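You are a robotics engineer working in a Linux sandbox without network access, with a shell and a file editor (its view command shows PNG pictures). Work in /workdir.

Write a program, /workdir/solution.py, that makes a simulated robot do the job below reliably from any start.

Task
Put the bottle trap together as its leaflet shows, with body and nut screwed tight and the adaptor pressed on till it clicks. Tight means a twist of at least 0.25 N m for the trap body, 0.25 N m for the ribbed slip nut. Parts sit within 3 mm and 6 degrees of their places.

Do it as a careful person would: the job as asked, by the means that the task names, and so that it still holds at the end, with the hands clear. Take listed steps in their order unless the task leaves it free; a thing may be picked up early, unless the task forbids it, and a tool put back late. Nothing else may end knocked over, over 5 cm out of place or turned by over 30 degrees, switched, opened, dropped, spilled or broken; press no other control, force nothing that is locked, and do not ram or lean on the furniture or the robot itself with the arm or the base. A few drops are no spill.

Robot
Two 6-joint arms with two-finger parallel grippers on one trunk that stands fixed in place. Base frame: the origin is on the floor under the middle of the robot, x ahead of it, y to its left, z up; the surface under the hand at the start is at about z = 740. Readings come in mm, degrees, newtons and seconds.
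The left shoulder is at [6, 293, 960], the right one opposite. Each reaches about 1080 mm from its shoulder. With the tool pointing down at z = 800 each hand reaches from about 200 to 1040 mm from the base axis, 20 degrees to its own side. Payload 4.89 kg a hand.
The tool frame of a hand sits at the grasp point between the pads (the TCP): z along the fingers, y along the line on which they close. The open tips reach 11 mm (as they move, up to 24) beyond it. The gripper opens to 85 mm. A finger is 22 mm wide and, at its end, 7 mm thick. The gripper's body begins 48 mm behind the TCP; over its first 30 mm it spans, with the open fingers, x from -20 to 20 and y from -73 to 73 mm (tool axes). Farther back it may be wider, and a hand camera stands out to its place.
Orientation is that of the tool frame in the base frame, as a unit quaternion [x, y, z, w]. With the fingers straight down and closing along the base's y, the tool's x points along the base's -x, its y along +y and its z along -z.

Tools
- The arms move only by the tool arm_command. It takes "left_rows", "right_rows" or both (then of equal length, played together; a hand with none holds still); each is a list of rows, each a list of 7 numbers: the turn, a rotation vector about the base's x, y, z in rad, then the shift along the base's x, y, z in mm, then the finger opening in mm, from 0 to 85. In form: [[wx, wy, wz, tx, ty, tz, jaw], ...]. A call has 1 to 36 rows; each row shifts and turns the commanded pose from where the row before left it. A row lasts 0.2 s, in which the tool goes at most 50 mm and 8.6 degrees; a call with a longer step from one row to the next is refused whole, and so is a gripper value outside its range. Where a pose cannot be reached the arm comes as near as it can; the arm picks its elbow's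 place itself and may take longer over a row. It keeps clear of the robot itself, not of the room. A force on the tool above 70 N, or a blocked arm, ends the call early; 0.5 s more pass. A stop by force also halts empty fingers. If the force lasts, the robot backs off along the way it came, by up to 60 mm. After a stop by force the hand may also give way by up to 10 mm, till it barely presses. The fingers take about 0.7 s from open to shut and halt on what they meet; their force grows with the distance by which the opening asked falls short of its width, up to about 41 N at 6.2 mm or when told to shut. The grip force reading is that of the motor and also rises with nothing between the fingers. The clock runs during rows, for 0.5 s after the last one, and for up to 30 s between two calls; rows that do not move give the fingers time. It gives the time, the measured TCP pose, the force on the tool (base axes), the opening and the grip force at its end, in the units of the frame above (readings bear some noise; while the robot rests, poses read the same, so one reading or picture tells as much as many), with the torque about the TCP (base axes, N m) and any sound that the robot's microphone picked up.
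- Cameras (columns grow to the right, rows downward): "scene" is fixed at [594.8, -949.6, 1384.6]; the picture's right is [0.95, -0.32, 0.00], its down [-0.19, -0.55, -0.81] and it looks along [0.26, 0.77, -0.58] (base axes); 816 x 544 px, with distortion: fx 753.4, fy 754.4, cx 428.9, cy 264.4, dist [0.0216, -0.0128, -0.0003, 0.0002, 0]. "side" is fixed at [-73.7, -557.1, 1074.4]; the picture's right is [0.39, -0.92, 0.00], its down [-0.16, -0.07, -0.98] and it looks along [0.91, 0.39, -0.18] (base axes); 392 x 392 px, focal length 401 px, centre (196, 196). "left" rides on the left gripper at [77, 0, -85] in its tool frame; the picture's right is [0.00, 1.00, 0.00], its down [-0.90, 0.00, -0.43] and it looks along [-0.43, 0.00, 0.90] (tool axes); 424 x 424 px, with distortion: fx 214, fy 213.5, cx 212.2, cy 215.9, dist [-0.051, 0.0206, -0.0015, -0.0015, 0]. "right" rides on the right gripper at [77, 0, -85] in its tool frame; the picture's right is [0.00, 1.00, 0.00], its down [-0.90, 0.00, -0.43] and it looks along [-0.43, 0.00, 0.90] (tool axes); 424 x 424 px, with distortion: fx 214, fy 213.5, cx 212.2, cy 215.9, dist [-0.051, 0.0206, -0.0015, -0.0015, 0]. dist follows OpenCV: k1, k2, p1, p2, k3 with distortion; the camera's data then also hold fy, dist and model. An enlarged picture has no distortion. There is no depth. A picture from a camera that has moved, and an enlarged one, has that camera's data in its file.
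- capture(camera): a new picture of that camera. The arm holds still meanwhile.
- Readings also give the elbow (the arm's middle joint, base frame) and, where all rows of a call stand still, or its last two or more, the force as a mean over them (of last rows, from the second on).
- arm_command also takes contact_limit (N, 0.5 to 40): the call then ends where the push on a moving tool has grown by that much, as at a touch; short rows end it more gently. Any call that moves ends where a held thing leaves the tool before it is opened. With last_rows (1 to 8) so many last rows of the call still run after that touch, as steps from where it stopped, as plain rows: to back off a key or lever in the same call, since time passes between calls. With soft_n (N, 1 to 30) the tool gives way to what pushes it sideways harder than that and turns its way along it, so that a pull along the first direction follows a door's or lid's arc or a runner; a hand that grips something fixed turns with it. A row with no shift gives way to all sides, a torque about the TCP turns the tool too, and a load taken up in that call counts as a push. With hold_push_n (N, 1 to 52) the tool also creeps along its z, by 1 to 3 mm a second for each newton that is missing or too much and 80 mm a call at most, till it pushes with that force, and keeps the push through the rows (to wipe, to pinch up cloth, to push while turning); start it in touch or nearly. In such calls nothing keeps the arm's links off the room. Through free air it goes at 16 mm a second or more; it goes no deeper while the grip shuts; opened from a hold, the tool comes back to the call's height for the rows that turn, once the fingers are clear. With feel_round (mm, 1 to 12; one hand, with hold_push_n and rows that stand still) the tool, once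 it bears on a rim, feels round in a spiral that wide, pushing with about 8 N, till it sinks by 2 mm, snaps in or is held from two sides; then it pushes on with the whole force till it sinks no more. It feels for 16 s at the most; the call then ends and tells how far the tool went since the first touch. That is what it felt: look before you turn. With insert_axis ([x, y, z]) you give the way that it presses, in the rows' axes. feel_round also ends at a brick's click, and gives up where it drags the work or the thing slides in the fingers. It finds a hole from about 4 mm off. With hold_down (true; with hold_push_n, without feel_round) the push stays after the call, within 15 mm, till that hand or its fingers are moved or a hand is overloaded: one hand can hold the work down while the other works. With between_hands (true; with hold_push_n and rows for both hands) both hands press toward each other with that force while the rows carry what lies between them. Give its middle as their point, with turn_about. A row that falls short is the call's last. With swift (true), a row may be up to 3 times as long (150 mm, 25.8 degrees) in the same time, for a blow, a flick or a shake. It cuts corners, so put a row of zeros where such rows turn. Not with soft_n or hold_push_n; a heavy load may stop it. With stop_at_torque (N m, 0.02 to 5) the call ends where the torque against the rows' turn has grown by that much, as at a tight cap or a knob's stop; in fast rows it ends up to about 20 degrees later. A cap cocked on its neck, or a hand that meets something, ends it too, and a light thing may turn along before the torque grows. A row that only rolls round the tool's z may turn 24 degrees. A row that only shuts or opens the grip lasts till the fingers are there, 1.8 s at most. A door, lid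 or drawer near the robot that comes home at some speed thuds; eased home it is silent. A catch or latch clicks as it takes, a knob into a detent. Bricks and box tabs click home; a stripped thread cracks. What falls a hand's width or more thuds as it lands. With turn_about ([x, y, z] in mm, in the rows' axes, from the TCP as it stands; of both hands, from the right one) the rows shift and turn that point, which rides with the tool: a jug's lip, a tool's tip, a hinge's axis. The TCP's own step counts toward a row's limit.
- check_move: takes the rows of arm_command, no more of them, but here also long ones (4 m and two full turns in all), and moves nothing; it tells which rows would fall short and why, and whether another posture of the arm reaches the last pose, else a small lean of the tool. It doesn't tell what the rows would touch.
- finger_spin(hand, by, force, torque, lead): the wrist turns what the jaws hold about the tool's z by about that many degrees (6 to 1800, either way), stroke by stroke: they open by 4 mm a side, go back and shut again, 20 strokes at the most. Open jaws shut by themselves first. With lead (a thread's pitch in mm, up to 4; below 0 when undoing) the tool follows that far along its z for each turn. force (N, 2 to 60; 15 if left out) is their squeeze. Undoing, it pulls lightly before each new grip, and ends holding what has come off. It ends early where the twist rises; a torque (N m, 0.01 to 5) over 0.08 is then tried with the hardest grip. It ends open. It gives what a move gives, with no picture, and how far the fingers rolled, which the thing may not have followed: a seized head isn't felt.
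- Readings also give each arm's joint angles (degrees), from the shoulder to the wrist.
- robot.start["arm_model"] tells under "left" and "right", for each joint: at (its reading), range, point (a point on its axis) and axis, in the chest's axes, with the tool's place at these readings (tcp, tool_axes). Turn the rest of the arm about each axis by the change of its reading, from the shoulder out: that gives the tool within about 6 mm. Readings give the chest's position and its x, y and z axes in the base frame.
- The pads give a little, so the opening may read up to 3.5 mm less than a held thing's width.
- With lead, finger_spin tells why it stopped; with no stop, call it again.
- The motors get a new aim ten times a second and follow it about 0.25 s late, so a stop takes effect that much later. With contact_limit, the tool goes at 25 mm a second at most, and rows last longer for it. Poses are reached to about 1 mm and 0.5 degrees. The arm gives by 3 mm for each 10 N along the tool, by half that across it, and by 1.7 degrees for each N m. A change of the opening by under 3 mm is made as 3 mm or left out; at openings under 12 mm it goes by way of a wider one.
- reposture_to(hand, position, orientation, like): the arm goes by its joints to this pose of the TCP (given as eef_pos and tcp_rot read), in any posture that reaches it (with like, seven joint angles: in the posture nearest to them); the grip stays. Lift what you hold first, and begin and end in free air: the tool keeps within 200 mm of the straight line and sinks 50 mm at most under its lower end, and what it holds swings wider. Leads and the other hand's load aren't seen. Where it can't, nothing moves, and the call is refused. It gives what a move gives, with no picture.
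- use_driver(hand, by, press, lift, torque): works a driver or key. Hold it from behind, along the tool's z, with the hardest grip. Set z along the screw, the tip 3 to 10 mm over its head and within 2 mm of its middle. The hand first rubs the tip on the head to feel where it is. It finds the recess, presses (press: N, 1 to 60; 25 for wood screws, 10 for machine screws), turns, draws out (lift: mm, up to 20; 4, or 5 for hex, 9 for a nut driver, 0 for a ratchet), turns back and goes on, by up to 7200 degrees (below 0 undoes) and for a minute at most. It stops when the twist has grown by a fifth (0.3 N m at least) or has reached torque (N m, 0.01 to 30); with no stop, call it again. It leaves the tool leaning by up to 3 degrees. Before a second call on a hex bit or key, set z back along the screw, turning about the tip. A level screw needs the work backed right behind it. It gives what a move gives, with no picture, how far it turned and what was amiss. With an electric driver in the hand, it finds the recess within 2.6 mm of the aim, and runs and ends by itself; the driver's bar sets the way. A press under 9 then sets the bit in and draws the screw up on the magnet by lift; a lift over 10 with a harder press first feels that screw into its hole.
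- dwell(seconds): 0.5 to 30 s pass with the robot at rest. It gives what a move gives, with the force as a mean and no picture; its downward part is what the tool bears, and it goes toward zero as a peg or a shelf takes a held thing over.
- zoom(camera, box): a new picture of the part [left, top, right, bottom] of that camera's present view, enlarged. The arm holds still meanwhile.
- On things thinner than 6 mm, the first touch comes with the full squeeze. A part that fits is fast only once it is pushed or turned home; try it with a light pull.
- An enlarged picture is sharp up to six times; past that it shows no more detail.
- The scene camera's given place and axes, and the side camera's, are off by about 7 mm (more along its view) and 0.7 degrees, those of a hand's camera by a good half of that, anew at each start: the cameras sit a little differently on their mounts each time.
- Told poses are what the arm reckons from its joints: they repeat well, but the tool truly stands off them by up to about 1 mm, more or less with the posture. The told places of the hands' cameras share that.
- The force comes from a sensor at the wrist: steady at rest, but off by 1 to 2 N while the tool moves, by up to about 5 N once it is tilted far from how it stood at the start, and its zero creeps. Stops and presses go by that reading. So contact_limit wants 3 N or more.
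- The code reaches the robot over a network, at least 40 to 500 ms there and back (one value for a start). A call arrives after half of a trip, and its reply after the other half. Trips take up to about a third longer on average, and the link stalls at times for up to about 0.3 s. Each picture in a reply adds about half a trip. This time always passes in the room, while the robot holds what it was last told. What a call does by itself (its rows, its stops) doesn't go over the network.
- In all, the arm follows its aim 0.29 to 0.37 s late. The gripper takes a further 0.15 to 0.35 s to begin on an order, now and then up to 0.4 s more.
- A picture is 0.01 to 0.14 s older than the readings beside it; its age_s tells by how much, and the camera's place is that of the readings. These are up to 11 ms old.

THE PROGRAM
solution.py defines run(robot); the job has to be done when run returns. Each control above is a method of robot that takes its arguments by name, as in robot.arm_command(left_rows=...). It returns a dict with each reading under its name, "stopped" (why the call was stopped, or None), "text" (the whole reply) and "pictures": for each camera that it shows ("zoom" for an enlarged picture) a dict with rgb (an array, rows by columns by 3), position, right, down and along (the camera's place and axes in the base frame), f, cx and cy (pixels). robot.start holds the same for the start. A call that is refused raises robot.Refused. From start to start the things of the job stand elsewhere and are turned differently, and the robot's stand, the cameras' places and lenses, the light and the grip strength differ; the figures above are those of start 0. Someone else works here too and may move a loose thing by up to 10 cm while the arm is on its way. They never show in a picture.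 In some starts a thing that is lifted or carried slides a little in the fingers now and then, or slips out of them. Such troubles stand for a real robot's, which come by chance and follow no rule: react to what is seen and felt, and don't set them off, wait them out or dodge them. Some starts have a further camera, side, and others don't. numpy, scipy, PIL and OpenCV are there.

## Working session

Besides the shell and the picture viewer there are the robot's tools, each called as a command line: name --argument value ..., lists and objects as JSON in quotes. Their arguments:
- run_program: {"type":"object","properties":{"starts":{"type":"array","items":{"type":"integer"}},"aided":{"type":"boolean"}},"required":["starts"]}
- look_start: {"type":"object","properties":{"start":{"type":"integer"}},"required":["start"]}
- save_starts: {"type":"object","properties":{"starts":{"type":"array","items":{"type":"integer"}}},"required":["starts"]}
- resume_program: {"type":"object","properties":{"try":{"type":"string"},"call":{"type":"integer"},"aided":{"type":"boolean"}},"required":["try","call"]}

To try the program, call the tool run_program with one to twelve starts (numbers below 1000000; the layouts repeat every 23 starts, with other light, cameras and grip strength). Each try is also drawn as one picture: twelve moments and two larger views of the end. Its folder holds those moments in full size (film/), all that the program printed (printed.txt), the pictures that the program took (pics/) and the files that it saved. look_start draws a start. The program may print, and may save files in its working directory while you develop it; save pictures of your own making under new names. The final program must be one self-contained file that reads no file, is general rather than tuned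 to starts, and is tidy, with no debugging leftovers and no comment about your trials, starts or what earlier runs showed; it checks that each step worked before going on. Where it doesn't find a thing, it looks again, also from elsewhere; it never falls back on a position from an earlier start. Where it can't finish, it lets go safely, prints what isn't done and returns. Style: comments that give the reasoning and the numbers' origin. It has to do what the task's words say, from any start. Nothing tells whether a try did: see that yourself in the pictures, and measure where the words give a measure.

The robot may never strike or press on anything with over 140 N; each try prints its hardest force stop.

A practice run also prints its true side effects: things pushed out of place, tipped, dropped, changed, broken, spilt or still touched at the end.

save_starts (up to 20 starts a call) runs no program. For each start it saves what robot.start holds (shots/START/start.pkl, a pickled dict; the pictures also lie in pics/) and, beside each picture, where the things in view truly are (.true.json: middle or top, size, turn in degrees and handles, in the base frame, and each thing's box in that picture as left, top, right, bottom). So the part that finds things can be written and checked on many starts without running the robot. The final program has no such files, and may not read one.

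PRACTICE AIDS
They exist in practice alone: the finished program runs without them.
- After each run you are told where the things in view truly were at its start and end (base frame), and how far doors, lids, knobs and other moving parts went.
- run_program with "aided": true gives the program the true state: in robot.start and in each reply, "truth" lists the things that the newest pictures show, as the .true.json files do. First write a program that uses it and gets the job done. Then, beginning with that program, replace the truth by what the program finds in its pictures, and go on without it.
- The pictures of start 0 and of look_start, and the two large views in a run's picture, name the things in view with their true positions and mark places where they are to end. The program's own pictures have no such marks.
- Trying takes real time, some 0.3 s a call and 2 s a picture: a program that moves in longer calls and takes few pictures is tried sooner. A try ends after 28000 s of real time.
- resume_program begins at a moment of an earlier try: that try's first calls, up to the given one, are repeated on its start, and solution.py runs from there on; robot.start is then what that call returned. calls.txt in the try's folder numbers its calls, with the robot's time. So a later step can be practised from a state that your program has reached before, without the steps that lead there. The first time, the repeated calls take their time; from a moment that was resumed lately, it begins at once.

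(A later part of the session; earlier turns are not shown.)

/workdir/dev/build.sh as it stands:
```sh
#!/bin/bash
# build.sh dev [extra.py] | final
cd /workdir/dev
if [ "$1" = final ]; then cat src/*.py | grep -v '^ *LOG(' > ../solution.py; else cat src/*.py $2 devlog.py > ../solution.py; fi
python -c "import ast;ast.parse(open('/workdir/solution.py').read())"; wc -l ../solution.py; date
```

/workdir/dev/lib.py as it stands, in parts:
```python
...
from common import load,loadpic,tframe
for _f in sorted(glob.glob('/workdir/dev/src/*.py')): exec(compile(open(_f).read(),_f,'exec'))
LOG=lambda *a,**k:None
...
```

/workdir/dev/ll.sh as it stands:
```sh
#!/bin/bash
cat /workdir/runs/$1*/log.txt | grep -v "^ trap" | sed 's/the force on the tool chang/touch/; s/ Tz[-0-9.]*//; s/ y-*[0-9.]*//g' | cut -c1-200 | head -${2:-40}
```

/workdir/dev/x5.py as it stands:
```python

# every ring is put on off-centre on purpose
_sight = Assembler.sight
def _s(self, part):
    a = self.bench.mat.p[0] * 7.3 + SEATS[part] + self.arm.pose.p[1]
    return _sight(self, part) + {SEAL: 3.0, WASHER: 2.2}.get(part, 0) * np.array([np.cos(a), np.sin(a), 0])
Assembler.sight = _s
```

resume_program --try "039_start3010" --call 116 --aided true

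```text
start 3010: the program ran to its end; ended at 308 s after 43 calls; force stops 0; side effects: trap bowl is still touched; picture: runs/058_start3010/film.png
truly, at the start (base frame, mm): trap bowl middle [800.0, -333.0, 768.0], turned -40.0 degrees; scrap sieve middle [801.0, -189.0, 775.0], turned -20.0 degrees; bowl seal middle [646.0, -212.0, 743.0], turned -156.0 degrees; inlet tube middle [871.0, -435.0, 785.0], turned 114.0 degrees; tube washer middle [937.0, -241.0, 743.0], turned -133.0 degrees; trap body middle [958.0, -375.0, 780.0], turned 127.0 degrees; ribbed slip nut middle [750.0, -392.0, 752.0], turned -29.0 degrees; waste adaptor middle [680.0, -312.0, 758.0], turned 67.0 degrees; wooden linen tray middle [608.0, -566.0, 751.0], turned -135.0 degrees; hand towel middle [410.0, -668.0, 760.0], its own corners [[505.0, -706.0, 741.0], [473.0, -614.0, 741.0], [255.0, -668.0, 741.0], [425.0, -650.0, 768.0]], 24% lying open
truly, at the end (base frame, mm): trap bowl middle [731.0, -165.0, 768.0], turned -20.0 degrees; scrap sieve middle [731.0, -166.0, 779.0], turned -97.0 degrees; bowl seal middle [732.0, -165.0, 778.0], turned -96.0 degrees; inlet tube middle [871.0, -435.0, 785.0], turned 114.0 degrees; tube washer middle [937.0, -241.0, 743.0], turned -133.0 degrees; trap body middle [958.0, -375.0, 780.0], turned 127.0 degrees; ribbed slip nut middle [750.0, -392.0, 752.0], turned -29.0 degrees; waste adaptor middle [680.0, -312.0, 758.0], turned 67.0 degrees; wooden linen tray middle [608.0, -566.0, 751.0], turned -135.0 degrees
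The seal does not show clearly at its seat.
The seal does not show clearly at its seat.
```

```bash
cd /workdir; dev/ll.sh 058; cp dev/final_039.py solution.py
```

```text
start {bowl [732, -164] t0 [740, 796]} {seal [723, -173] t38 [764, 820]}
 seat seal 0.31 0.06 0.52 -0.31 {seal [723, -173] t38 [764, 820]}
 hanging (0.61 0.72 [-6.73 -7.59 -8.01] 37.77) v2
 firm 10.82 | #9 t253 z829.3 F[0.1, -0.3, -0.6] g43.6/0  touch  {bowl [731, -165] t0 [740, 796]} {seal [719, -177] t21 [777, 813]}
 coax twisted 5.72 | #12 t256 z824.2 F[0.2, 0.4, -0.2] g43.6/0   {bowl [731, -165] t0 [740, 796]} {seal [717, -179] t2 [794, 804]}
 coax twisted 0.42 | #15 t261 z818.9 F[-0.1, -0.1, 0.1] g43.6/0   {bowl [731, -165] t0 [740, 796]} {seal [716, -178] t3 [793, 805]}
 seat seal 0.31 0.05 0.52 -0.53 {seal [718, -176] t18 [779, 812]}
 hanging (0.58 0.74 [-12.18 -10.52 -4.78] 17.75) v4
 coax drawn 2.70 | #27 t284 z823.5 F[-0.1, -0.4, -0.2] g24.4/0   {bowl [731, -165] t0 [740, 796]} {seal [730, -165] t12 [782, 802]}
 hanging (0.59 0.66 [ 0.56 0.72 -8.45] 12.34) v5
 firm 3.25 | #34 t300 z821.6 F[-0.1, 0.2, 1.1] g44.4/0  touch  {bowl [731, -165] t0 [740, 796]} {seal [731, -165] t12 [782, 802]}
 coax twisted -0.79 | #37 t303 z817.5 F[0, 0.4, -0.3] g44.8/0   {bowl [731, -165] t0 [740, 796]} {seal [732, -165] t0 [774, 781]}
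 seat seal 0.68 0.61 0.51 -0.60 {seal [732, -165] t0 [774, 781]}
end {bowl [731, -165] t0 [740, 796]} {seal [732, -165] t0 [774, 781]}
cpu 4.08
```

```bash
cd /workdir/dev; ./build.sh dev x5.py; (timeout 3000 python t_plan.py 100 > /tmp/plan100.txt 2>&1 &) ; cat t_plan.py | head -60
```

```text
1928 ../solution.py
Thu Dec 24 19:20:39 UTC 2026
"""kinematic dry run of the planner: t_plan.py [seed] [starts...]"""
from lib import *
import lib
seed=int(sys.argv[1]) if len(sys.argv)>1 else 0
class Sim:
    def __init__(s,d):
        s.start=d;s.P={a:Frame(d[a+'_eef_pos'],Rotation.from_quat(d[a+'_tcp_rot']).as_matrix()) for a in('left','right')};s.q={a:90 for a in s.P};s.g={a:85 for a in s.P};s.t=0
    def rep(s):
        r=dict(stopped=None,text='')
        for a,p in s.P.items(): r.update({a+'_eef_pos':p.p,a+'_tcp_rot':Rotation.from_matrix(p.R).as_quat(),a+'_finger_gap':s.g[a],a+'_force':[0,0,0],a+'_wrist_torque':[0,0,0],a+'_joint angles':[0,0,0,0,0,s.q[a],0]})
        return r
    def arm_command(s,**k):
        for a in s.P:
            for r in k.get(a+'_rows',[]):
                assert length(r[:3])<np.radians(8.6) or length(r[:2])<1e-6
                s.P[a]=Frame(s.P[a].p+r[3:6],rotation(r[:3])@s.P[a].R);s.t+=.2
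                s.g[a]=r[6] if r[6]>0 and r[6]!=getattr(s,"w",0)-9 else (52 if a==s.j.helper.side else s.w)
        s.t+=.8;return s.rep()
    def reposture_to(s,hand,position,orientation,like):
        s.P[hand]=Frame(position,Rotation.from_quat(orientation).as_matrix());s.q[hand]=-90;return s.rep()
class Dry(Assembler):
    def glance(s,t): pass
    def measure_held(s): return True
    def pick(s,solid,grip,pose):
        s.robot.w=grip.width
        if angle(pose.z,-UP)>1 or s.moving: o.append('%s%d'%(solid.name,round(angle(pose.z,-UP))))
        super().pick(solid,grip,pose)
    moving=False
    def rehome(s,*a):
        s.moving=True
        try: super().rehome(*a)
        finally: s.moving=False
    def high_way(s,*g):
        if s.held: o.append('^')
        return super().high_way(*g)
    def inspect(s,p): pass
    def look_at_trap(s): pass
    def find_outlet(s): pass
    def gauge(s,p): s.withdraw();s.over_trap(SEATS[p]+p.height,GRIPS[p].width-12);s.withdraw();return 0
    def on_trap(s,p,part,**k):
        import types;return types.SimpleNamespace(frame=s.things[s.trap]+SEATS[part]*UP,support=1,merit=1,shown=1,colour=1)
    def screw(s,p): s.arm.fingers(60);return True
    click=screw
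Arm.picture=lambda *a:None
for st in map(int,sys.argv[2:]) if len(sys.argv)>2 else range(23):
    d,th=load(st);T=truths(th);r=Sim(d);j=r.j=Dry(r);j.things.update(T);t=time.time();o=[]
    rng=np.random.default_rng([seed,st])
    for _ in range(200 if seed else 0):
        p=PARTS[rng.integers(8)];f=j.things[p]+np.r_[rng.normal(size=2)*40,0]
        if (abs(j.bench.mat.into(f.p)[:2])<MAT_HALF).all() and length(f.p[:2])<1060 and all(length(f.p-g.p)>p.reach+q.reach+10 for q,g in j.bench.others(p)):
            j.things[p]=f
            if rng.random()<.3: break
    def topple(part):
        for _ in range(500):
            R=about('z',rng.uniform(0,360))@(about('x',180) if rng.random()<.15 and part in (NUT,ADAPTOR) else part.lying()@about('z',rng.choice([-78,78])))
            f=part.resting(R);f=f+(j.bench.mat.out([rng.uniform(-200,250),rng.uniform(-185,244),0])-f.at(part.height/2)*[1,1,0]);P=f.out(part.skin)
            if j.bench.room(P).min()>0 and all(length((P[::3,None]-g.out(q.skin)[::3])[...,:2]).min()>5 for q,g in j.bench.others(part)):
                j.things[part]=f;o.append('\n   <%s %d %d y%d t%d>'%(part.name,*j.bench.mat.into(f.at(part.height/2))[:2],heading(f.z@j.bench.mat.R),f.tilt));return
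    try:
        j.helper.move(j.helper.posed([330,.36*j.helper.base[1],1100],0));j.arm.move(j.home(0,950));j.moor();o.append('dock%+d/%d r%d t%d'%(j.bench.mat.into(j.things[BOWL].p)[1],heading(j.helper.pose.z@j.bench.mat.R),j.helper.roll(j.helper.pose),j.bench.off_table(j.helper.limbs(j.helper.pose)).min()))
```

run_program --starts '[2042,2044,2046,2047,2048,2049,2050,2051]' --aided true

```text
start 2042: the program ran to its end; ended at 636 s after 250 calls; force stops 0; side effects: none; picture: runs/059_start2042/film.png
truly, at the start (base frame, mm): trap bowl middle [766.0, -191.0, 768.0], turned -39.0 degrees; scrap sieve middle [932.0, -316.0, 775.0], turned 63.0 degrees; bowl seal middle [870.0, -116.0, 743.0], turned 74.0 degrees; inlet tube middle [982.0, -199.0, 785.0], turned -33.0 degrees; tube washer middle [907.0, -411.0, 743.0], turned 96.0 degrees; trap body middle [842.0, -291.0, 780.0], turned 37.0 degrees; ribbed slip nut middle [848.0, -497.0, 752.0], turned -118.0 degrees; waste adaptor middle [700.0, -261.0, 758.0], turned -97.0 degrees; wooden linen tray middle [643.0, -530.0, 751.0], turned -135.0 degrees; hand towel middle [445.0, -633.0, 760.0], its own corners [[540.0, -670.0, 741.0], [509.0, -578.0, 741.0], [290.0, -633.0, 741.0], [461.0, -614.0, 768.0]], 24% lying open
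truly, at the end (base frame, mm): trap bowl middle [739.0, -156.0, 768.0], turned -41.0 degrees; scrap sieve middle [739.0, -156.0, 779.0], turned -15.0 degrees; bowl seal middle [738.0, -157.0, 777.0], turned 72.0 degrees; inlet tube middle [738.0, -156.0, 884.0], turned -81.0 degrees; tube washer middle [739.0, -156.0, 864.0], turned 98.0 degrees; trap body middle [753.0, -154.0, 821.0], turned 8.0 degrees; ribbed slip nut middle [739.0, -156.0, 860.0], turned -129.0 degrees; waste adaptor middle [738.0, -156.0, 931.0], turned -67.0 degrees; wooden linen tray middle [643.0, -530.0, 751.0], turned -135.0 degrees
The seal does not show clearly at its seat.

start 2044: the program ran to its end; ended at 633 s after 275 calls; force stops 0; side effects: none; picture: runs/059_start2044/film.png
truly, at the start (base frame, mm): trap bowl middle [800.0, -333.0, 768.0], turned -40.0 degrees; scrap sieve middle [801.0, -189.0, 775.0], turned -20.0 degrees; bowl seal middle [646.0, -212.0, 743.0], turned -156.0 degrees; inlet tube middle [871.0, -435.0, 785.0], turned 114.0 degrees; tube washer middle [937.0, -241.0, 743.0], turned -133.0 degrees; trap body middle [958.0, -375.0, 780.0], turned 127.0 degrees; ribbed slip nut middle [750.0, -392.0, 752.0], turned -29.0 degrees; waste adaptor middle [680.0, -312.0, 758.0], turned 67.0 degrees; hand towel middle [410.0, -668.0, 760.0], its own corners [[505.0, -706.0, 741.0], [473.0, -614.0, 741.0], [255.0, -668.0, 741.0], [425.0, -650.0, 768.0]], 24% lying open; wooden linen tray middle [608.0, -566.0, 751.0], turned -135.0 degrees
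truly, at the end (base frame, mm): trap bowl middle [697.0, -200.0, 768.0], turned -26.0 degrees; scrap sieve middle [697.0, -200.0, 779.0], turned -116.0 degrees; bowl seal middle [697.0, -200.0, 777.0], turned -121.0 degrees; inlet tube middle [697.0, -200.0, 884.0], turned 82.0 degrees; tube washer middle [696.0, -201.0, 864.0], turned -130.0 degrees; trap body middle [690.0, -188.0, 821.0], turned 119.0 degrees; ribbed slip nut middle [697.0, -200.0, 860.0], turned -119.0 degrees; waste adaptor middle [697.0, -200.0, 931.0], turned 81.0 degrees; wooden linen tray middle [608.0, -566.0, 751.0], turned -135.0 degrees
The seal does not show clearly at its seat.
The washer does not show clearly at its seat.

start 2046: the program ran to its end; ended at 712 s after 288 calls; force stops 0; side effects: none; picture: runs/059_start2046/film.png
truly, at the start (base frame, mm): trap bowl middle [851.0, -175.0, 768.0], turned 120.0 degrees; scrap sieve middle [712.0, -326.0, 775.0], turned 15.0 degrees; bowl seal middle [817.0, -353.0, 743.0], turned 134.0 degrees; inlet tube middle [1007.0, -295.0, 785.0], turned -170.0 degrees; tube washer middle [917.0, -325.0, 743.0], turned 58.0 degrees; trap body middle [623.0, -145.0, 780.0], turned -113.0 degrees; ribbed slip nut middle [931.0, -237.0, 752.0], turned 138.0 degrees; waste adaptor middle [904.0, -94.0, 758.0], turned -43.0 degrees; wooden linen tray middle [608.0, -495.0, 751.0], turned -135.0 degrees; hand towel middle [410.0, -597.0, 760.0], its own corners [[505.0, -635.0, 741.0], [473.0, -543.0, 741.0], [255.0, -598.0, 741.0], [425.0, -579.0, 768.0]], 24% lying open
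truly, at the end (base frame, mm): trap bowl middle [738.0, -89.0, 768.0], turned 119.0 degrees; scrap sieve middle [738.0, -90.0, 779.0], turned -58.0 degrees; bowl seal middle [738.0, -89.0, 777.0], turned 148.0 degrees; inlet tube middle [739.0, -90.0, 884.0], turned -175.0 degrees; tube washer middle [739.0, -90.0, 864.0], turned 61.0 degrees; trap body middle [725.0, -96.0, 821.0], turned -154.0 degrees; ribbed slip nut middle [738.0, -89.0, 860.0], turned 144.0 degrees; waste adaptor middle [739.0, -90.0, 931.0], turned -118.0 degrees; wooden linen tray middle [608.0, -495.0, 751.0], turned -135.0 degrees
The seal does not show clearly at its seat.
The washer does not show clearly at its seat.

start 2047: the program ran to its end; ended at 608 s after 265 calls; force stops 0; side effects: none; picture: runs/059_start2047/film.png
truly, at the start (base frame, mm): trap bowl middle [826.0, -228.0, 768.0], turned -31.0 degrees; scrap sieve middle [733.0, -166.0, 775.0], turned -12.0 degrees; bowl seal middle [947.0, -335.0, 743.0], turned -54.0 degrees; inlet tube middle [882.0, -109.0, 785.0], turned 115.0 degrees; tube washer middle [783.0, -345.0, 743.0], turned -15.0 degrees; trap body middle [845.0, -410.0, 780.0], turned -151.0 degrees; ribbed slip nut middle [687.0, -328.0, 752.0], turned -142.0 degrees; waste adaptor middle [664.0, -232.0, 758.0], turned 77.0 degrees; wooden linen tray middle [573.0, -530.0, 751.0], turned -135.0 degrees; hand towel middle [374.0, -633.0, 760.0], its own corners [[469.0, -671.0, 741.0], [438.0, -579.0, 741.0], [219.0, -633.0, 741.0], [390.0, -614.0, 768.0]], 24% lying open
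truly, at the end (base frame, mm): trap bowl middle [565.0, -259.0, 768.0], turned -30.0 degrees; scrap sieve middle [565.0, -259.0, 779.0], turned -125.0 degrees; bowl seal middle [565.0, -258.0, 777.0], turned -80.0 degrees; inlet tube middle [566.0, -258.0, 884.0], turned 25.0 degrees; tube washer middle [566.0, -259.0, 864.0], turned -4.0 degrees; trap body middle [552.0, -265.0, 821.0], turned -156.0 degrees; ribbed slip nut middle [565.0, -259.0, 860.0], turned -151.0 degrees; waste adaptor middle [566.0, -258.0, 931.0], turned 71.0 degrees; wooden linen tray middle [573.0, -530.0, 751.0], turned -135.0 degrees
The seal does not show clearly at its seat.
Trying again: something has been moved.
The washer does not show clearly at its seat.

start 2048: the program ran to its end; ended at 846 s after 380 calls; force stops 0; side effects: none; picture: runs/059_start2048/film.png
truly, at the start (base frame, mm): trap bowl middle [837.0, -133.0, 768.0], turned -136.0 degrees; scrap sieve middle [996.0, -281.0, 775.0], turned -137.0 degrees; bowl seal middle [947.0, -216.0, 743.0], turned 20.0 degrees; inlet tube middle [845.0, -229.0, 785.0], turned 35.0 degrees; tube washer middle [916.0, -353.0, 743.0], turned -47.0 degrees; trap body middle [784.0, -281.0, 780.0], turned 140.0 degrees; ribbed slip nut middle [891.0, -64.0, 752.0], turned 87.0 degrees; waste adaptor middle [841.0, -384.0, 758.0], turned -122.0 degrees; wooden linen tray middle [679.0, -495.0, 751.0], turned -135.0 degrees; hand towel middle [480.0, -597.0, 760.0], its own corners [[575.0, -635.0, 741.0], [544.0, -543.0, 741.0], [325.0, -598.0, 741.0], [496.0, -579.0, 768.0]], 24% lying open
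truly, at the end (base frame, mm): trap bowl middle [757.0, -134.0, 768.0], turned -137.0 degrees; scrap sieve middle [757.0, -134.0, 779.0], turned 178.0 degrees; bowl seal middle [756.0, -134.0, 777.0], turned -68.0 degrees; inlet tube middle [756.0, -134.0, 884.0], turned 4.0 degrees; tube washer middle [756.0, -134.0, 864.0], turned -107.0 degrees; trap body middle [771.0, -133.0, 821.0], turned 6.0 degrees; ribbed slip nut middle [757.0, -134.0, 860.0], turned 35.0 degrees; waste adaptor middle [756.0, -134.0, 931.0], turned -122.0 degrees; wooden linen tray middle [679.0, -495.0, 751.0], turned -135.0 degrees
Trying again: something has been moved.
Trying again: the way to the sieve is not clear.
Trying again: stopped in row 2 (right hand): the held thing left the tool; the commanded pose is now the measured one.
The seal does not show clearly at its seat.
The seal does not show clearly at its seat.
Trying again: stopped in row 12 (right hand): the held thing left the tool; the commanded pose is now the measured one.
Trying again: stopped in row 15 (right hand): the held thing left the tool; the commanded pose is now the measured one.

start 2049: the program ran to its end; ended at 666 s after 301 calls; force stops 0; side effects: none; picture: runs/059_start2049/film.png
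truly, at the start (base frame, mm): trap bowl middle [913.0, -190.0, 768.0], turned -8.0 degrees; scrap sieve middle [790.0, -119.0, 775.0], turned -150.0 degrees; bowl seal middle [877.0, -366.0, 743.0], turned -37.0 degrees; inlet tube middle [756.0, -289.0, 785.0], turned -81.0 degrees; tube washer middle [875.0, -105.0, 743.0], turned -76.0 degrees; trap body middle [1035.0, -264.0, 780.0], turned -87.0 degrees; ribbed slip nut middle [850.0, -263.0, 752.0], turned -37.0 degrees; waste adaptor middle [704.0, -227.0, 758.0], turned -161.0 degrees; wooden linen tray middle [679.0, -495.0, 751.0], turned -135.0 degrees; hand towel middle [480.0, -597.0, 760.0], its own corners [[575.0, -635.0, 741.0], [544.0, -543.0, 741.0], [326.0, -598.0, 741.0], [496.0, -579.0, 768.0]], 24% lying open
truly, at the end (base frame, mm): trap bowl middle [767.0, -129.0, 768.0], turned -15.0 degrees; scrap sieve middle [768.0, -128.0, 779.0], turned 113.0 degrees; bowl seal middle [768.0, -129.0, 777.0], turned -21.0 degrees; inlet tube middle [767.0, -128.0, 884.0], turned -131.0 degrees; tube washer middle [767.0, -129.0, 864.0], turned -70.0 degrees; trap body middle [753.0, -129.0, 821.0], turned -180.0 degrees; ribbed slip nut middle [767.0, -129.0, 860.0], turned -111.0 degrees; waste adaptor middle [767.0, -128.0, 931.0], turned -133.0 degrees; wooden linen tray middle [679.0, -495.0, 751.0], turned -135.0 degrees
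The seal does not show clearly at its seat.
Trying again: the washer is not in the fingers.
The washer does not show clearly at its seat.

start 2050: the program ran to its end; ended at 619 s after 251 calls; force stops 0; side effects: none; picture: runs/059_start2050/film.png
truly, at the start (base frame, mm): trap bowl middle [814.0, -380.0, 768.0], turned -127.0 degrees; scrap sieve middle [911.0, -442.0, 775.0], turned -134.0 degrees; bowl seal middle [938.0, -325.0, 743.0], turned -95.0 degrees; inlet tube middle [806.0, -488.0, 785.0], turned -128.0 degrees; tube washer middle [906.0, -195.0, 743.0], turned 132.0 degrees; trap body middle [642.0, -314.0, 780.0], turned -14.0 degrees; ribbed slip nut middle [809.0, -239.0, 752.0], turned -28.0 degrees; waste adaptor middle [762.0, -180.0, 758.0], turned -63.0 degrees; wooden linen tray middle [643.0, -601.0, 751.0], turned -135.0 degrees; hand towel middle [445.0, -703.0, 760.0], its own corners [[540.0, -741.0, 741.0], [509.0, -649.0, 741.0], [290.0, -704.0, 741.0], [460.0, -685.0, 768.0]], 24% lying open
truly, at the end (base frame, mm): trap bowl middle [694.0, -273.0, 768.0], turned -130.0 degrees; scrap sieve middle [694.0, -274.0, 779.0], turned 132.0 degrees; bowl seal middle [694.0, -273.0, 777.0], turned -100.0 degrees; inlet tube middle [694.0, -273.0, 884.0], turned -159.0 degrees; tube washer middle [694.0, -274.0, 864.0], turned 140.0 degrees; trap body middle [687.0, -286.0, 821.0], turned -117.0 degrees; ribbed slip nut middle [694.0, -273.0, 860.0], turned -83.0 degrees; waste adaptor middle [694.0, -273.0, 931.0], turned -123.0 degrees; wooden linen tray middle [643.0, -601.0, 751.0], turned -135.0 degrees
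The seal does not show clearly at its seat.

start 2051: the program ran to its end; ended at 635 s after 277 calls; force stops 0; side effects: none; picture: runs/059_start2051/film.png
truly, at the start (base frame, mm): trap bowl middle [659.0, -188.0, 768.0], turned 141.0 degrees; scrap sieve middle [897.0, -77.0, 775.0], turned -64.0 degrees; bowl seal middle [872.0, -245.0, 743.0], turned -88.0 degrees; inlet tube middle [750.0, -270.0, 785.0], turned -70.0 degrees; tube washer middle [965.0, -115.0, 743.0], turned 137.0 degrees; trap body middle [927.0, -347.0, 780.0], turned 143.0 degrees; ribbed slip nut middle [727.0, -128.0, 752.0], turned -123.0 degrees; waste adaptor middle [848.0, -150.0, 758.0], turned -137.0 degrees; wooden linen tray middle [643.0, -460.0, 751.0], turned -135.0 degrees; hand towel middle [445.0, -562.0, 760.0], its own corners [[540.0, -600.0, 741.0], [509.0, -508.0, 741.0], [290.0, -562.0, 741.0], [460.0, -544.0, 768.0]], 24% lying open
truly, at the end (base frame, mm): trap bowl middle [637.0, -187.0, 768.0], turned 140.0 degrees; scrap sieve middle [637.0, -187.0, 779.0], turned -155.0 degrees; bowl seal middle [637.0, -187.0, 777.0], turned -87.0 degrees; inlet tube middle [638.0, -187.0, 884.0], turned -108.0 degrees; tube washer middle [638.0, -188.0, 864.0], turned 42.0 degrees; trap body middle [642.0, -174.0, 821.0], turned 69.0 degrees; ribbed slip nut middle [637.0, -187.0, 860.0], turned 3.0 degrees; waste adaptor middle [638.0, -187.0, 931.0], turned -152.0 degrees; wooden linen tray middle [643.0, -460.0, 751.0], turned -135.0 degrees
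The seal does not show clearly at its seat.
The washer does not show clearly at its seat.
```

```bash
cd /workdir; cp dev/final_039.py solution.py; for r in runs/059_*; do echo "== $r"; grep -h "seat seal\|seat washer\|coax drawn\|coax tamp\|SETBACK\|CRASH" $r/log.txt | sed 's/the force on the tool chang/touch/; s/| #[^{]*//; s/ y-*[0-9.]*//g' | cut -c1-130 | head -14; done; tail -30 /tmp/plan100.txt | cut -c1-200
```

```text
== runs/059_start2042
 seat seal 0.33 0.28 0.53 0.13 {seal [739, -156] t19 [778, 806]}
 seat seal 0.70 0.37 0.53 -0.03 {seal [738, -158] t0 [774, 781]}
 seat washer 0.71 0.93 0.55 0.05 {washer [740, -156] t0 [861, 868]}
== runs/059_start2044
 seat seal 0.35 0.28 0.53 -0.19 {seal [697, -203] t19 [776, 810]}
 seat seal 0.64 0.44 0.50 -0.76 {seal [699, -203] t0 [774, 781]}
 seat washer 0.40 0.00 0.58 0.36 {washer [697, -201] t19 [915, 936]}
 seat washer 0.74 0.98 0.58 -0.95 {washer [697, -202] t0 [861, 868]}
== runs/059_start2046
 seat seal 0.31 0.26 0.52 0.04 {seal [738, -91] t18 [777, 809]}
 seat seal 0.60 0.45 0.51 -0.37 {seal [738, -90] t0 [774, 781]}
 seat washer 0.30 0.00 0.58 -0.79 {washer [739, -90] t13 [916, 935]}
 seat washer 0.73 0.98 0.54 -0.07 {washer [739, -90] t0 [861, 868]}
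== runs/059_start2047
 seat seal 0.31 0.25 0.53 -0.15 {seal [565, -260] t19 [776, 810]}
 seat seal 0.60 0.37 0.51 0.02 {seal [566, -258] t0 [774, 781]}
SETBACK something has been moved {body [839, -469] t0 [740, 820]}
 seat washer 0.41 0.00 0.56 -0.04 {washer [567, -258] t25 [912, 941]}
 seat washer 0.59 0.96 0.51 0.63 {washer [567, -260] t0 [861, 868]}
== runs/059_start2048
SETBACK something has been moved {bowl [741, -118] t0 [740, 796]}
SETBACK the way to the sieve is not clear {sieve [996, -281] t0 [740, 810]}
SETBACK stopped in row 2 (right hand): the held thing left the tool; the commanded pose is now the measured one {seal [914, -460] 
 seat seal 0.23 0.25 0.52 0.20 {seal [758, -136] t20 [776, 807]}
 seat seal 0.50 0.40 0.50 -0.14 {seal [757, -135] t0 [774, 781]}
 coax drawn 2.29 {bowl [757, -135] t0 [740, 796]} {seal [757, -135] t0 [774, 781]}
 seat seal 0.53 0.48 0.48 0.07 {seal [757, -135] t0 [774, 781]}
SETBACK stopped in row 12 (right hand): the held thing left the tool; the commanded pose is now the measured one {tube [799, -177]
 seat washer 0.59 0.92 0.57 -0.38 {washer [756, -135] t0 [861, 868]}
SETBACK stopped in row 15 (right hand): the held thing left the tool; the commanded pose is now the measured one {nut [892, -176] 
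== runs/059_start2049
 seat seal 0.32 0.34 0.54 -0.25 {seal [769, -129] t20 [775, 810]}
 seat seal 0.67 0.53 0.49 -0.47 {seal [770, -131] t0 [774, 781]}
SETBACK the washer is not in the fingers {washer [875, -105] t0 [740, 747]}
 seat washer 0.36 0.00 0.58 0.22 {washer [769, -131] t20 [913, 938]}
 seat washer 0.62 0.97 0.57 -0.83 {washer [768, -130] t1 [861, 868]}
== runs/059_start2050
 seat seal 0.32 0.25 0.52 -0.28 {seal [696, -276] t19 [776, 809]}
 seat seal 0.70 0.45 0.52 0.28 {seal [695, -274] t0 [774, 781]}
 seat washer 0.75 0.98 0.53 0.02 {washer [694, -274] t0 [861, 868]}
== runs/059_start2051
 seat seal 0.31 0.27 0.52 -0.08 {seal [638, -188] t16 [779, 805]}
 seat seal 0.59 0.41 0.50 -0.27 {seal [637, -187] t0 [774, 781]}
 seat washer 0.42 0.00 0.54 0.44 {washer [638, -188] t21 [915, 936]}
 seat washer 0.57 0.94 0.58 -0.44 {washer [638, -188] t0 [861, 868]}
18 r bowl0 dock+0/0 r-3 t180 
   <sieve 218 161 y-117 t105> sieve29 sieve49 
   <body 190 23 y-140 t90> body50 
   <tube -162 128 y-110 t90> tube2 tube44 
   <nut 197 213 y33 t90> !!!!!! the nut is out of the hand's reach 
   <adaptor 178 -75 y-86 t76> adaptor52 | 448s cpu 20
19 r bowl0 dock+26/0 r-2 t180 
   <sieve -147 -156 y167 t105> sieve29 sieve49 
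   <body 45 45 y156 t90> body50 
   <tube 109 -48 y-63 t90> tube50 
   <nut 193 -169 y70 t90> nut2 nut52 
   <adaptor 67 206 y-43 t76> !!!!!! the adaptor is out of the hand's reach | 439s cpu 15
20 r bowl0 dock+0/0 r-2 t180 
   <sieve -88 69 y-134 t105> sieve17 sieve57 
   <body 50 190 y-139 t90> body42 
   <tube 97 -50 y-131 t90> tube44 
   <nut -114 187 y156 t180> nut56 nut34 
   <adaptor -186 214 y122 t76> !!!!!! the adaptor is out of the hand's reach | 449s cpu 28
21 r bowl0 dock-116/0 r0 t180 
   <sieve -49 -105 y-124 t105> sieve13 sieve57 
   <body 163 166 y-146 t90> body42 
   <tube 158 19 y75 t90> tube15 tube44 
   <nut -138 157 y47 t90> nut2 nut52 
   <adaptor -18 128 y83 t76> adaptor12 adaptor43 | 510s cpu 21
22 r bowl0 dock+63/0 r-4 t180 
   <sieve 21 184 y-91 t105> sieve49 
   <body 163 -159 y-35 t90> body37 
   <tube -62 44 y-11 t90> tube52 
   <nut -72 215 y-153 t90> !!!!!! the nut is out of the hand's reach nut8 
   <adaptor 170 -36 y-178 t76> adaptor52 | 416s cpu 16
```

```bash
cd /workdir/dev; grep -c '<' /tmp/plan100.txt; grep '!!!' /tmp/plan100.txt | cut -c1-140; sed 's#dev/src/\*#dev/src_039/*#' lib.py > /tmp/lib.py; cp t_plan.py common.py /tmp/; cd /tmp; for g in "0 1 2 3 4 5" "6 7 8 9 10 11" "12 13 14 15 16 17" "18 19 20 21 22"; do (timeout 560 python t_plan.py 100 $g > "/tmp/old100_${g%% *}.txt" 2>&1 &) ; done; sleep 5; while pgrep -f t_plan.py >/dev/null; do sleep 5; done; cat /tmp/old100_* | grep -c '<'; cat /tmp/old100_* | grep -c '!!!'
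```

```text
114
   <tube -176 180 y-4 t90> !!!!!! the tube is out of the hand's reach 
   <adaptor 228 158 y-46 t76> !!!!!! the adaptor is out of the hand's reach | 431s cpu 30
   <adaptor -145 90 y-101 t76> !!!!!! the adaptor is out of the hand's reach | 495s cpu 70
   <adaptor 180 87 y82 t180> adaptor56 !!!!!! there is no place to set the adaptor down | 506s cpu 64
   <tube -63 198 y29 t90> !!!!!! the tube is out of the hand's reach 
   <adaptor 205 209 y0 t180> adaptor56 !!!!!! there is no place to set the adaptor down | 438s cpu 50
   <nut 67 -122 y112 t90> nut34 !!!!!! the arm has no clear way nut24 !!!!!! the arm has no clear way | 488s cpu 28
   <body 177 168 y-178 t90> !!!!!! the body is out of the hand's reach body32 
   <nut 45 205 y-179 t90> !!!!!! the nut is out of the hand's reach 
   <sieve -174 187 y77 t105> body8 sieve19 !!!!!! there is no place to set the sieve down sieve16 seal16 
   <nut 197 213 y33 t90> !!!!!! the nut is out of the hand's reach 
   <adaptor 67 206 y-43 t76> !!!!!! the adaptor is out of the hand's reach | 439s cpu 15
   <adaptor -186 214 y122 t76> !!!!!! the adaptor is out of the hand's reach | 449s cpu 28
   <nut -72 215 y-153 t90> !!!!!! the nut is out of the hand's reach nut8 
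114
14
```

```bash
cd /workdir/dev; ./build.sh final; cp ../solution.py cand_060.py; awk 'length>120' ../solution.py; grep -n "LOG\|truth\|open(" ../solution.py; python -m pyflakes ../solution.py 2>&1 | head; python - <<'E'
import re,ast
s=open('/workdir/solution.py').read();t=ast.parse(s)
names={n.name for n in ast.walk(t) if isinstance(n,(ast.FunctionDef,ast.ClassDef))}|{x.id for n in t.body if isinstance(n,ast.Assign) for g in n.targets for x in ast.walk(g) if isinstance(x,ast.Name)}
print([n for n in names if len(re.findall(r'\b'+n+r'\b',s))<2])
E
sed -n '/def hanging/,/def add(/p' ../solution.py
```

```text
1832 ../solution.py
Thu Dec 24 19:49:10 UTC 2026
python3.13: No module named pyflakes
['__matmul__', '__add__']
    def hanging(self, ring):
        """The middle of the rim that a ring has to pass, and the ring's likeliest placement if it hangs there."""
        self.withdraw()
        self.arm.fingers(70.0)
        mate, trap = MATES[ring], self.things[self.trap]
        neck = trap + SEATS[mate] * trap.z
        rim, ticks = neck.at(mate.height), span(ring.radius / 2, 2.0)
        picture = self.arm.picture(surround(ring, Frame(rim - 6 * UP), 16))
        places, found = rim + grid(ticks, ticks, range(-12, 1, 2)), []
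        for tilt in range(4, 45, 8):  # One by one, since at a place one tilt can pass for another.
            turns = [Frame(R=about("z", yaw) @ about("y", tilt)) for yaw in range(0, 360, 15)]
            found += search(picture, ring, places, np.array([3, 3, 3, 6, 6, 1]), [(mate, neck)], turns, count=4)
        return rim, cheapest([(0.0, Frame(rim))] + [(-seen.merit, seen.frame) for seen in found])

    def touch_down(self, point, gap, closing):
        """Bring the fingertips down to a point, closing along a direction; tells whether they met something."""
        poses = [self.arm.posed(point + tip_depth(gap) * UP, roll) for roll in span(90, 10)]
        pose = max(poses, key=lambda pose: abs(pose.y @ closing))
        self.travel(self.levelled(pose, self.headroom), gap)
        self.arm.tare()
        return self.arm.feel(pose, step=2.0, limit=6.0)

    def unhook(self, ring):
        """Feel for a ring on the rim, and free it; tells whether it was there.

        10 N on its high side rock it level, and twisting it toward that side works it over.
        """
        arm = self.arm
        rim, seen = self.hanging(ring)
        # A tilt brings the ring's top face in toward its middle, so the fingers cover 8 mm within its radius.
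        self.touch_down(np.array([*seen.at(ring.height)[:2], rim[2]]), 2 * (ring.radius - 8), seen.z)
        met = arm.tips > rim[2] + 2
        for twist in (22, -44, 44, -44):
            if arm.tips > rim[2] + 2:
                arm.shift(UP * (arm.push - 10) / STIFFNESS, step=2.0)
                arm.move(arm.posed(arm.pose.p - unit(seen.z * [1, 1, 0]), arm.roll(arm.pose) + twist))
        arm.ease()
        return met

    def draw_in(self, ring):
        """Reach into a ring that hangs off to one side of a rim, and draw it to the middle."""
        arm, grip = self.arm, GRIPS[ring]
        rim, seen = self.hanging(ring)
        start = np.array([*seen.at(ring.height + 3)[:2], rim[2] + 2])
        # With the fingers to either side of their way, the sieve's handle passes between them.
        if not self.touch_down(start, grip.loose, np.cross(UP, start - rim)):
            arm.fingers(grip.tight)
            arm.shift((rim - start) * [1, 1, 0], step=3.0)
            arm.fingers(grip.loose)
        arm.ease()

    def tamp(self, ring):
        """Press a ring down to its seat at four places."""
        for roll in (45, -45):
            self.withdraw()
            self.over_trap(SEATS[ring] + ring.height + 1, 2 * ring.radius - 4, roll)
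            self.arm.fingers(2 * ring.radius + 8)

    def shows_seated(self, part, support=0.5):
        """Whether the part shows at its seat. The trap's own edges can pass for up to 0.45 of the part's."""
        self.withdraw()
        self.arm.fingers(70.0)
        seen = self.on_trap(self.look_at_trap(), part, play=2.0)
        proud = seen.frame.p[2] - TABLE - SEATS[part]
        # The tube's grey tells nothing, since it is much like the trap's shade.
        return abs(proud) < 2.5 and seen.support > support and (part is TUBE or seen.colour > 0.26)

    def seat(self, ring):
        """See a ring to its seat: off the rim, should it have caught there, and then down the neck."""
        for count in range(5):
            if self.shows_seated(ring):
                return
            print(f"The {ring.name} does not show clearly at its seat.")
            if count:
                self.draw_in(ring)
            if not self.unhook(ring):
                break
        else:
            raise Setback(f"the {ring.name} hangs on the rim")
        for remedy in (self.tamp, self.miss):
            if self.shows_seated(ring, 0.35):  # Less will do now that the rim has been felt to be bare.
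                return
            remedy(ring)

    def fasten(self, part):
        """Make a part fast that is on the trap, and check it. White on white, the screwed ones hardly show."""
        if part in RINGS:
            return self.seat(part)
        if part in PROUD:
            home = (self.click if part is ADAPTOR else self.screw)(part) and self.gauge(part) < HOME
        else:
            home = self.shows_seated(part) or self.gauge(part) < HOME
        if not home:
            raise Setback(f"the {part.name} is not home")
        if part is BODY:
            self.find_outlet()

    def add(self, part):
```

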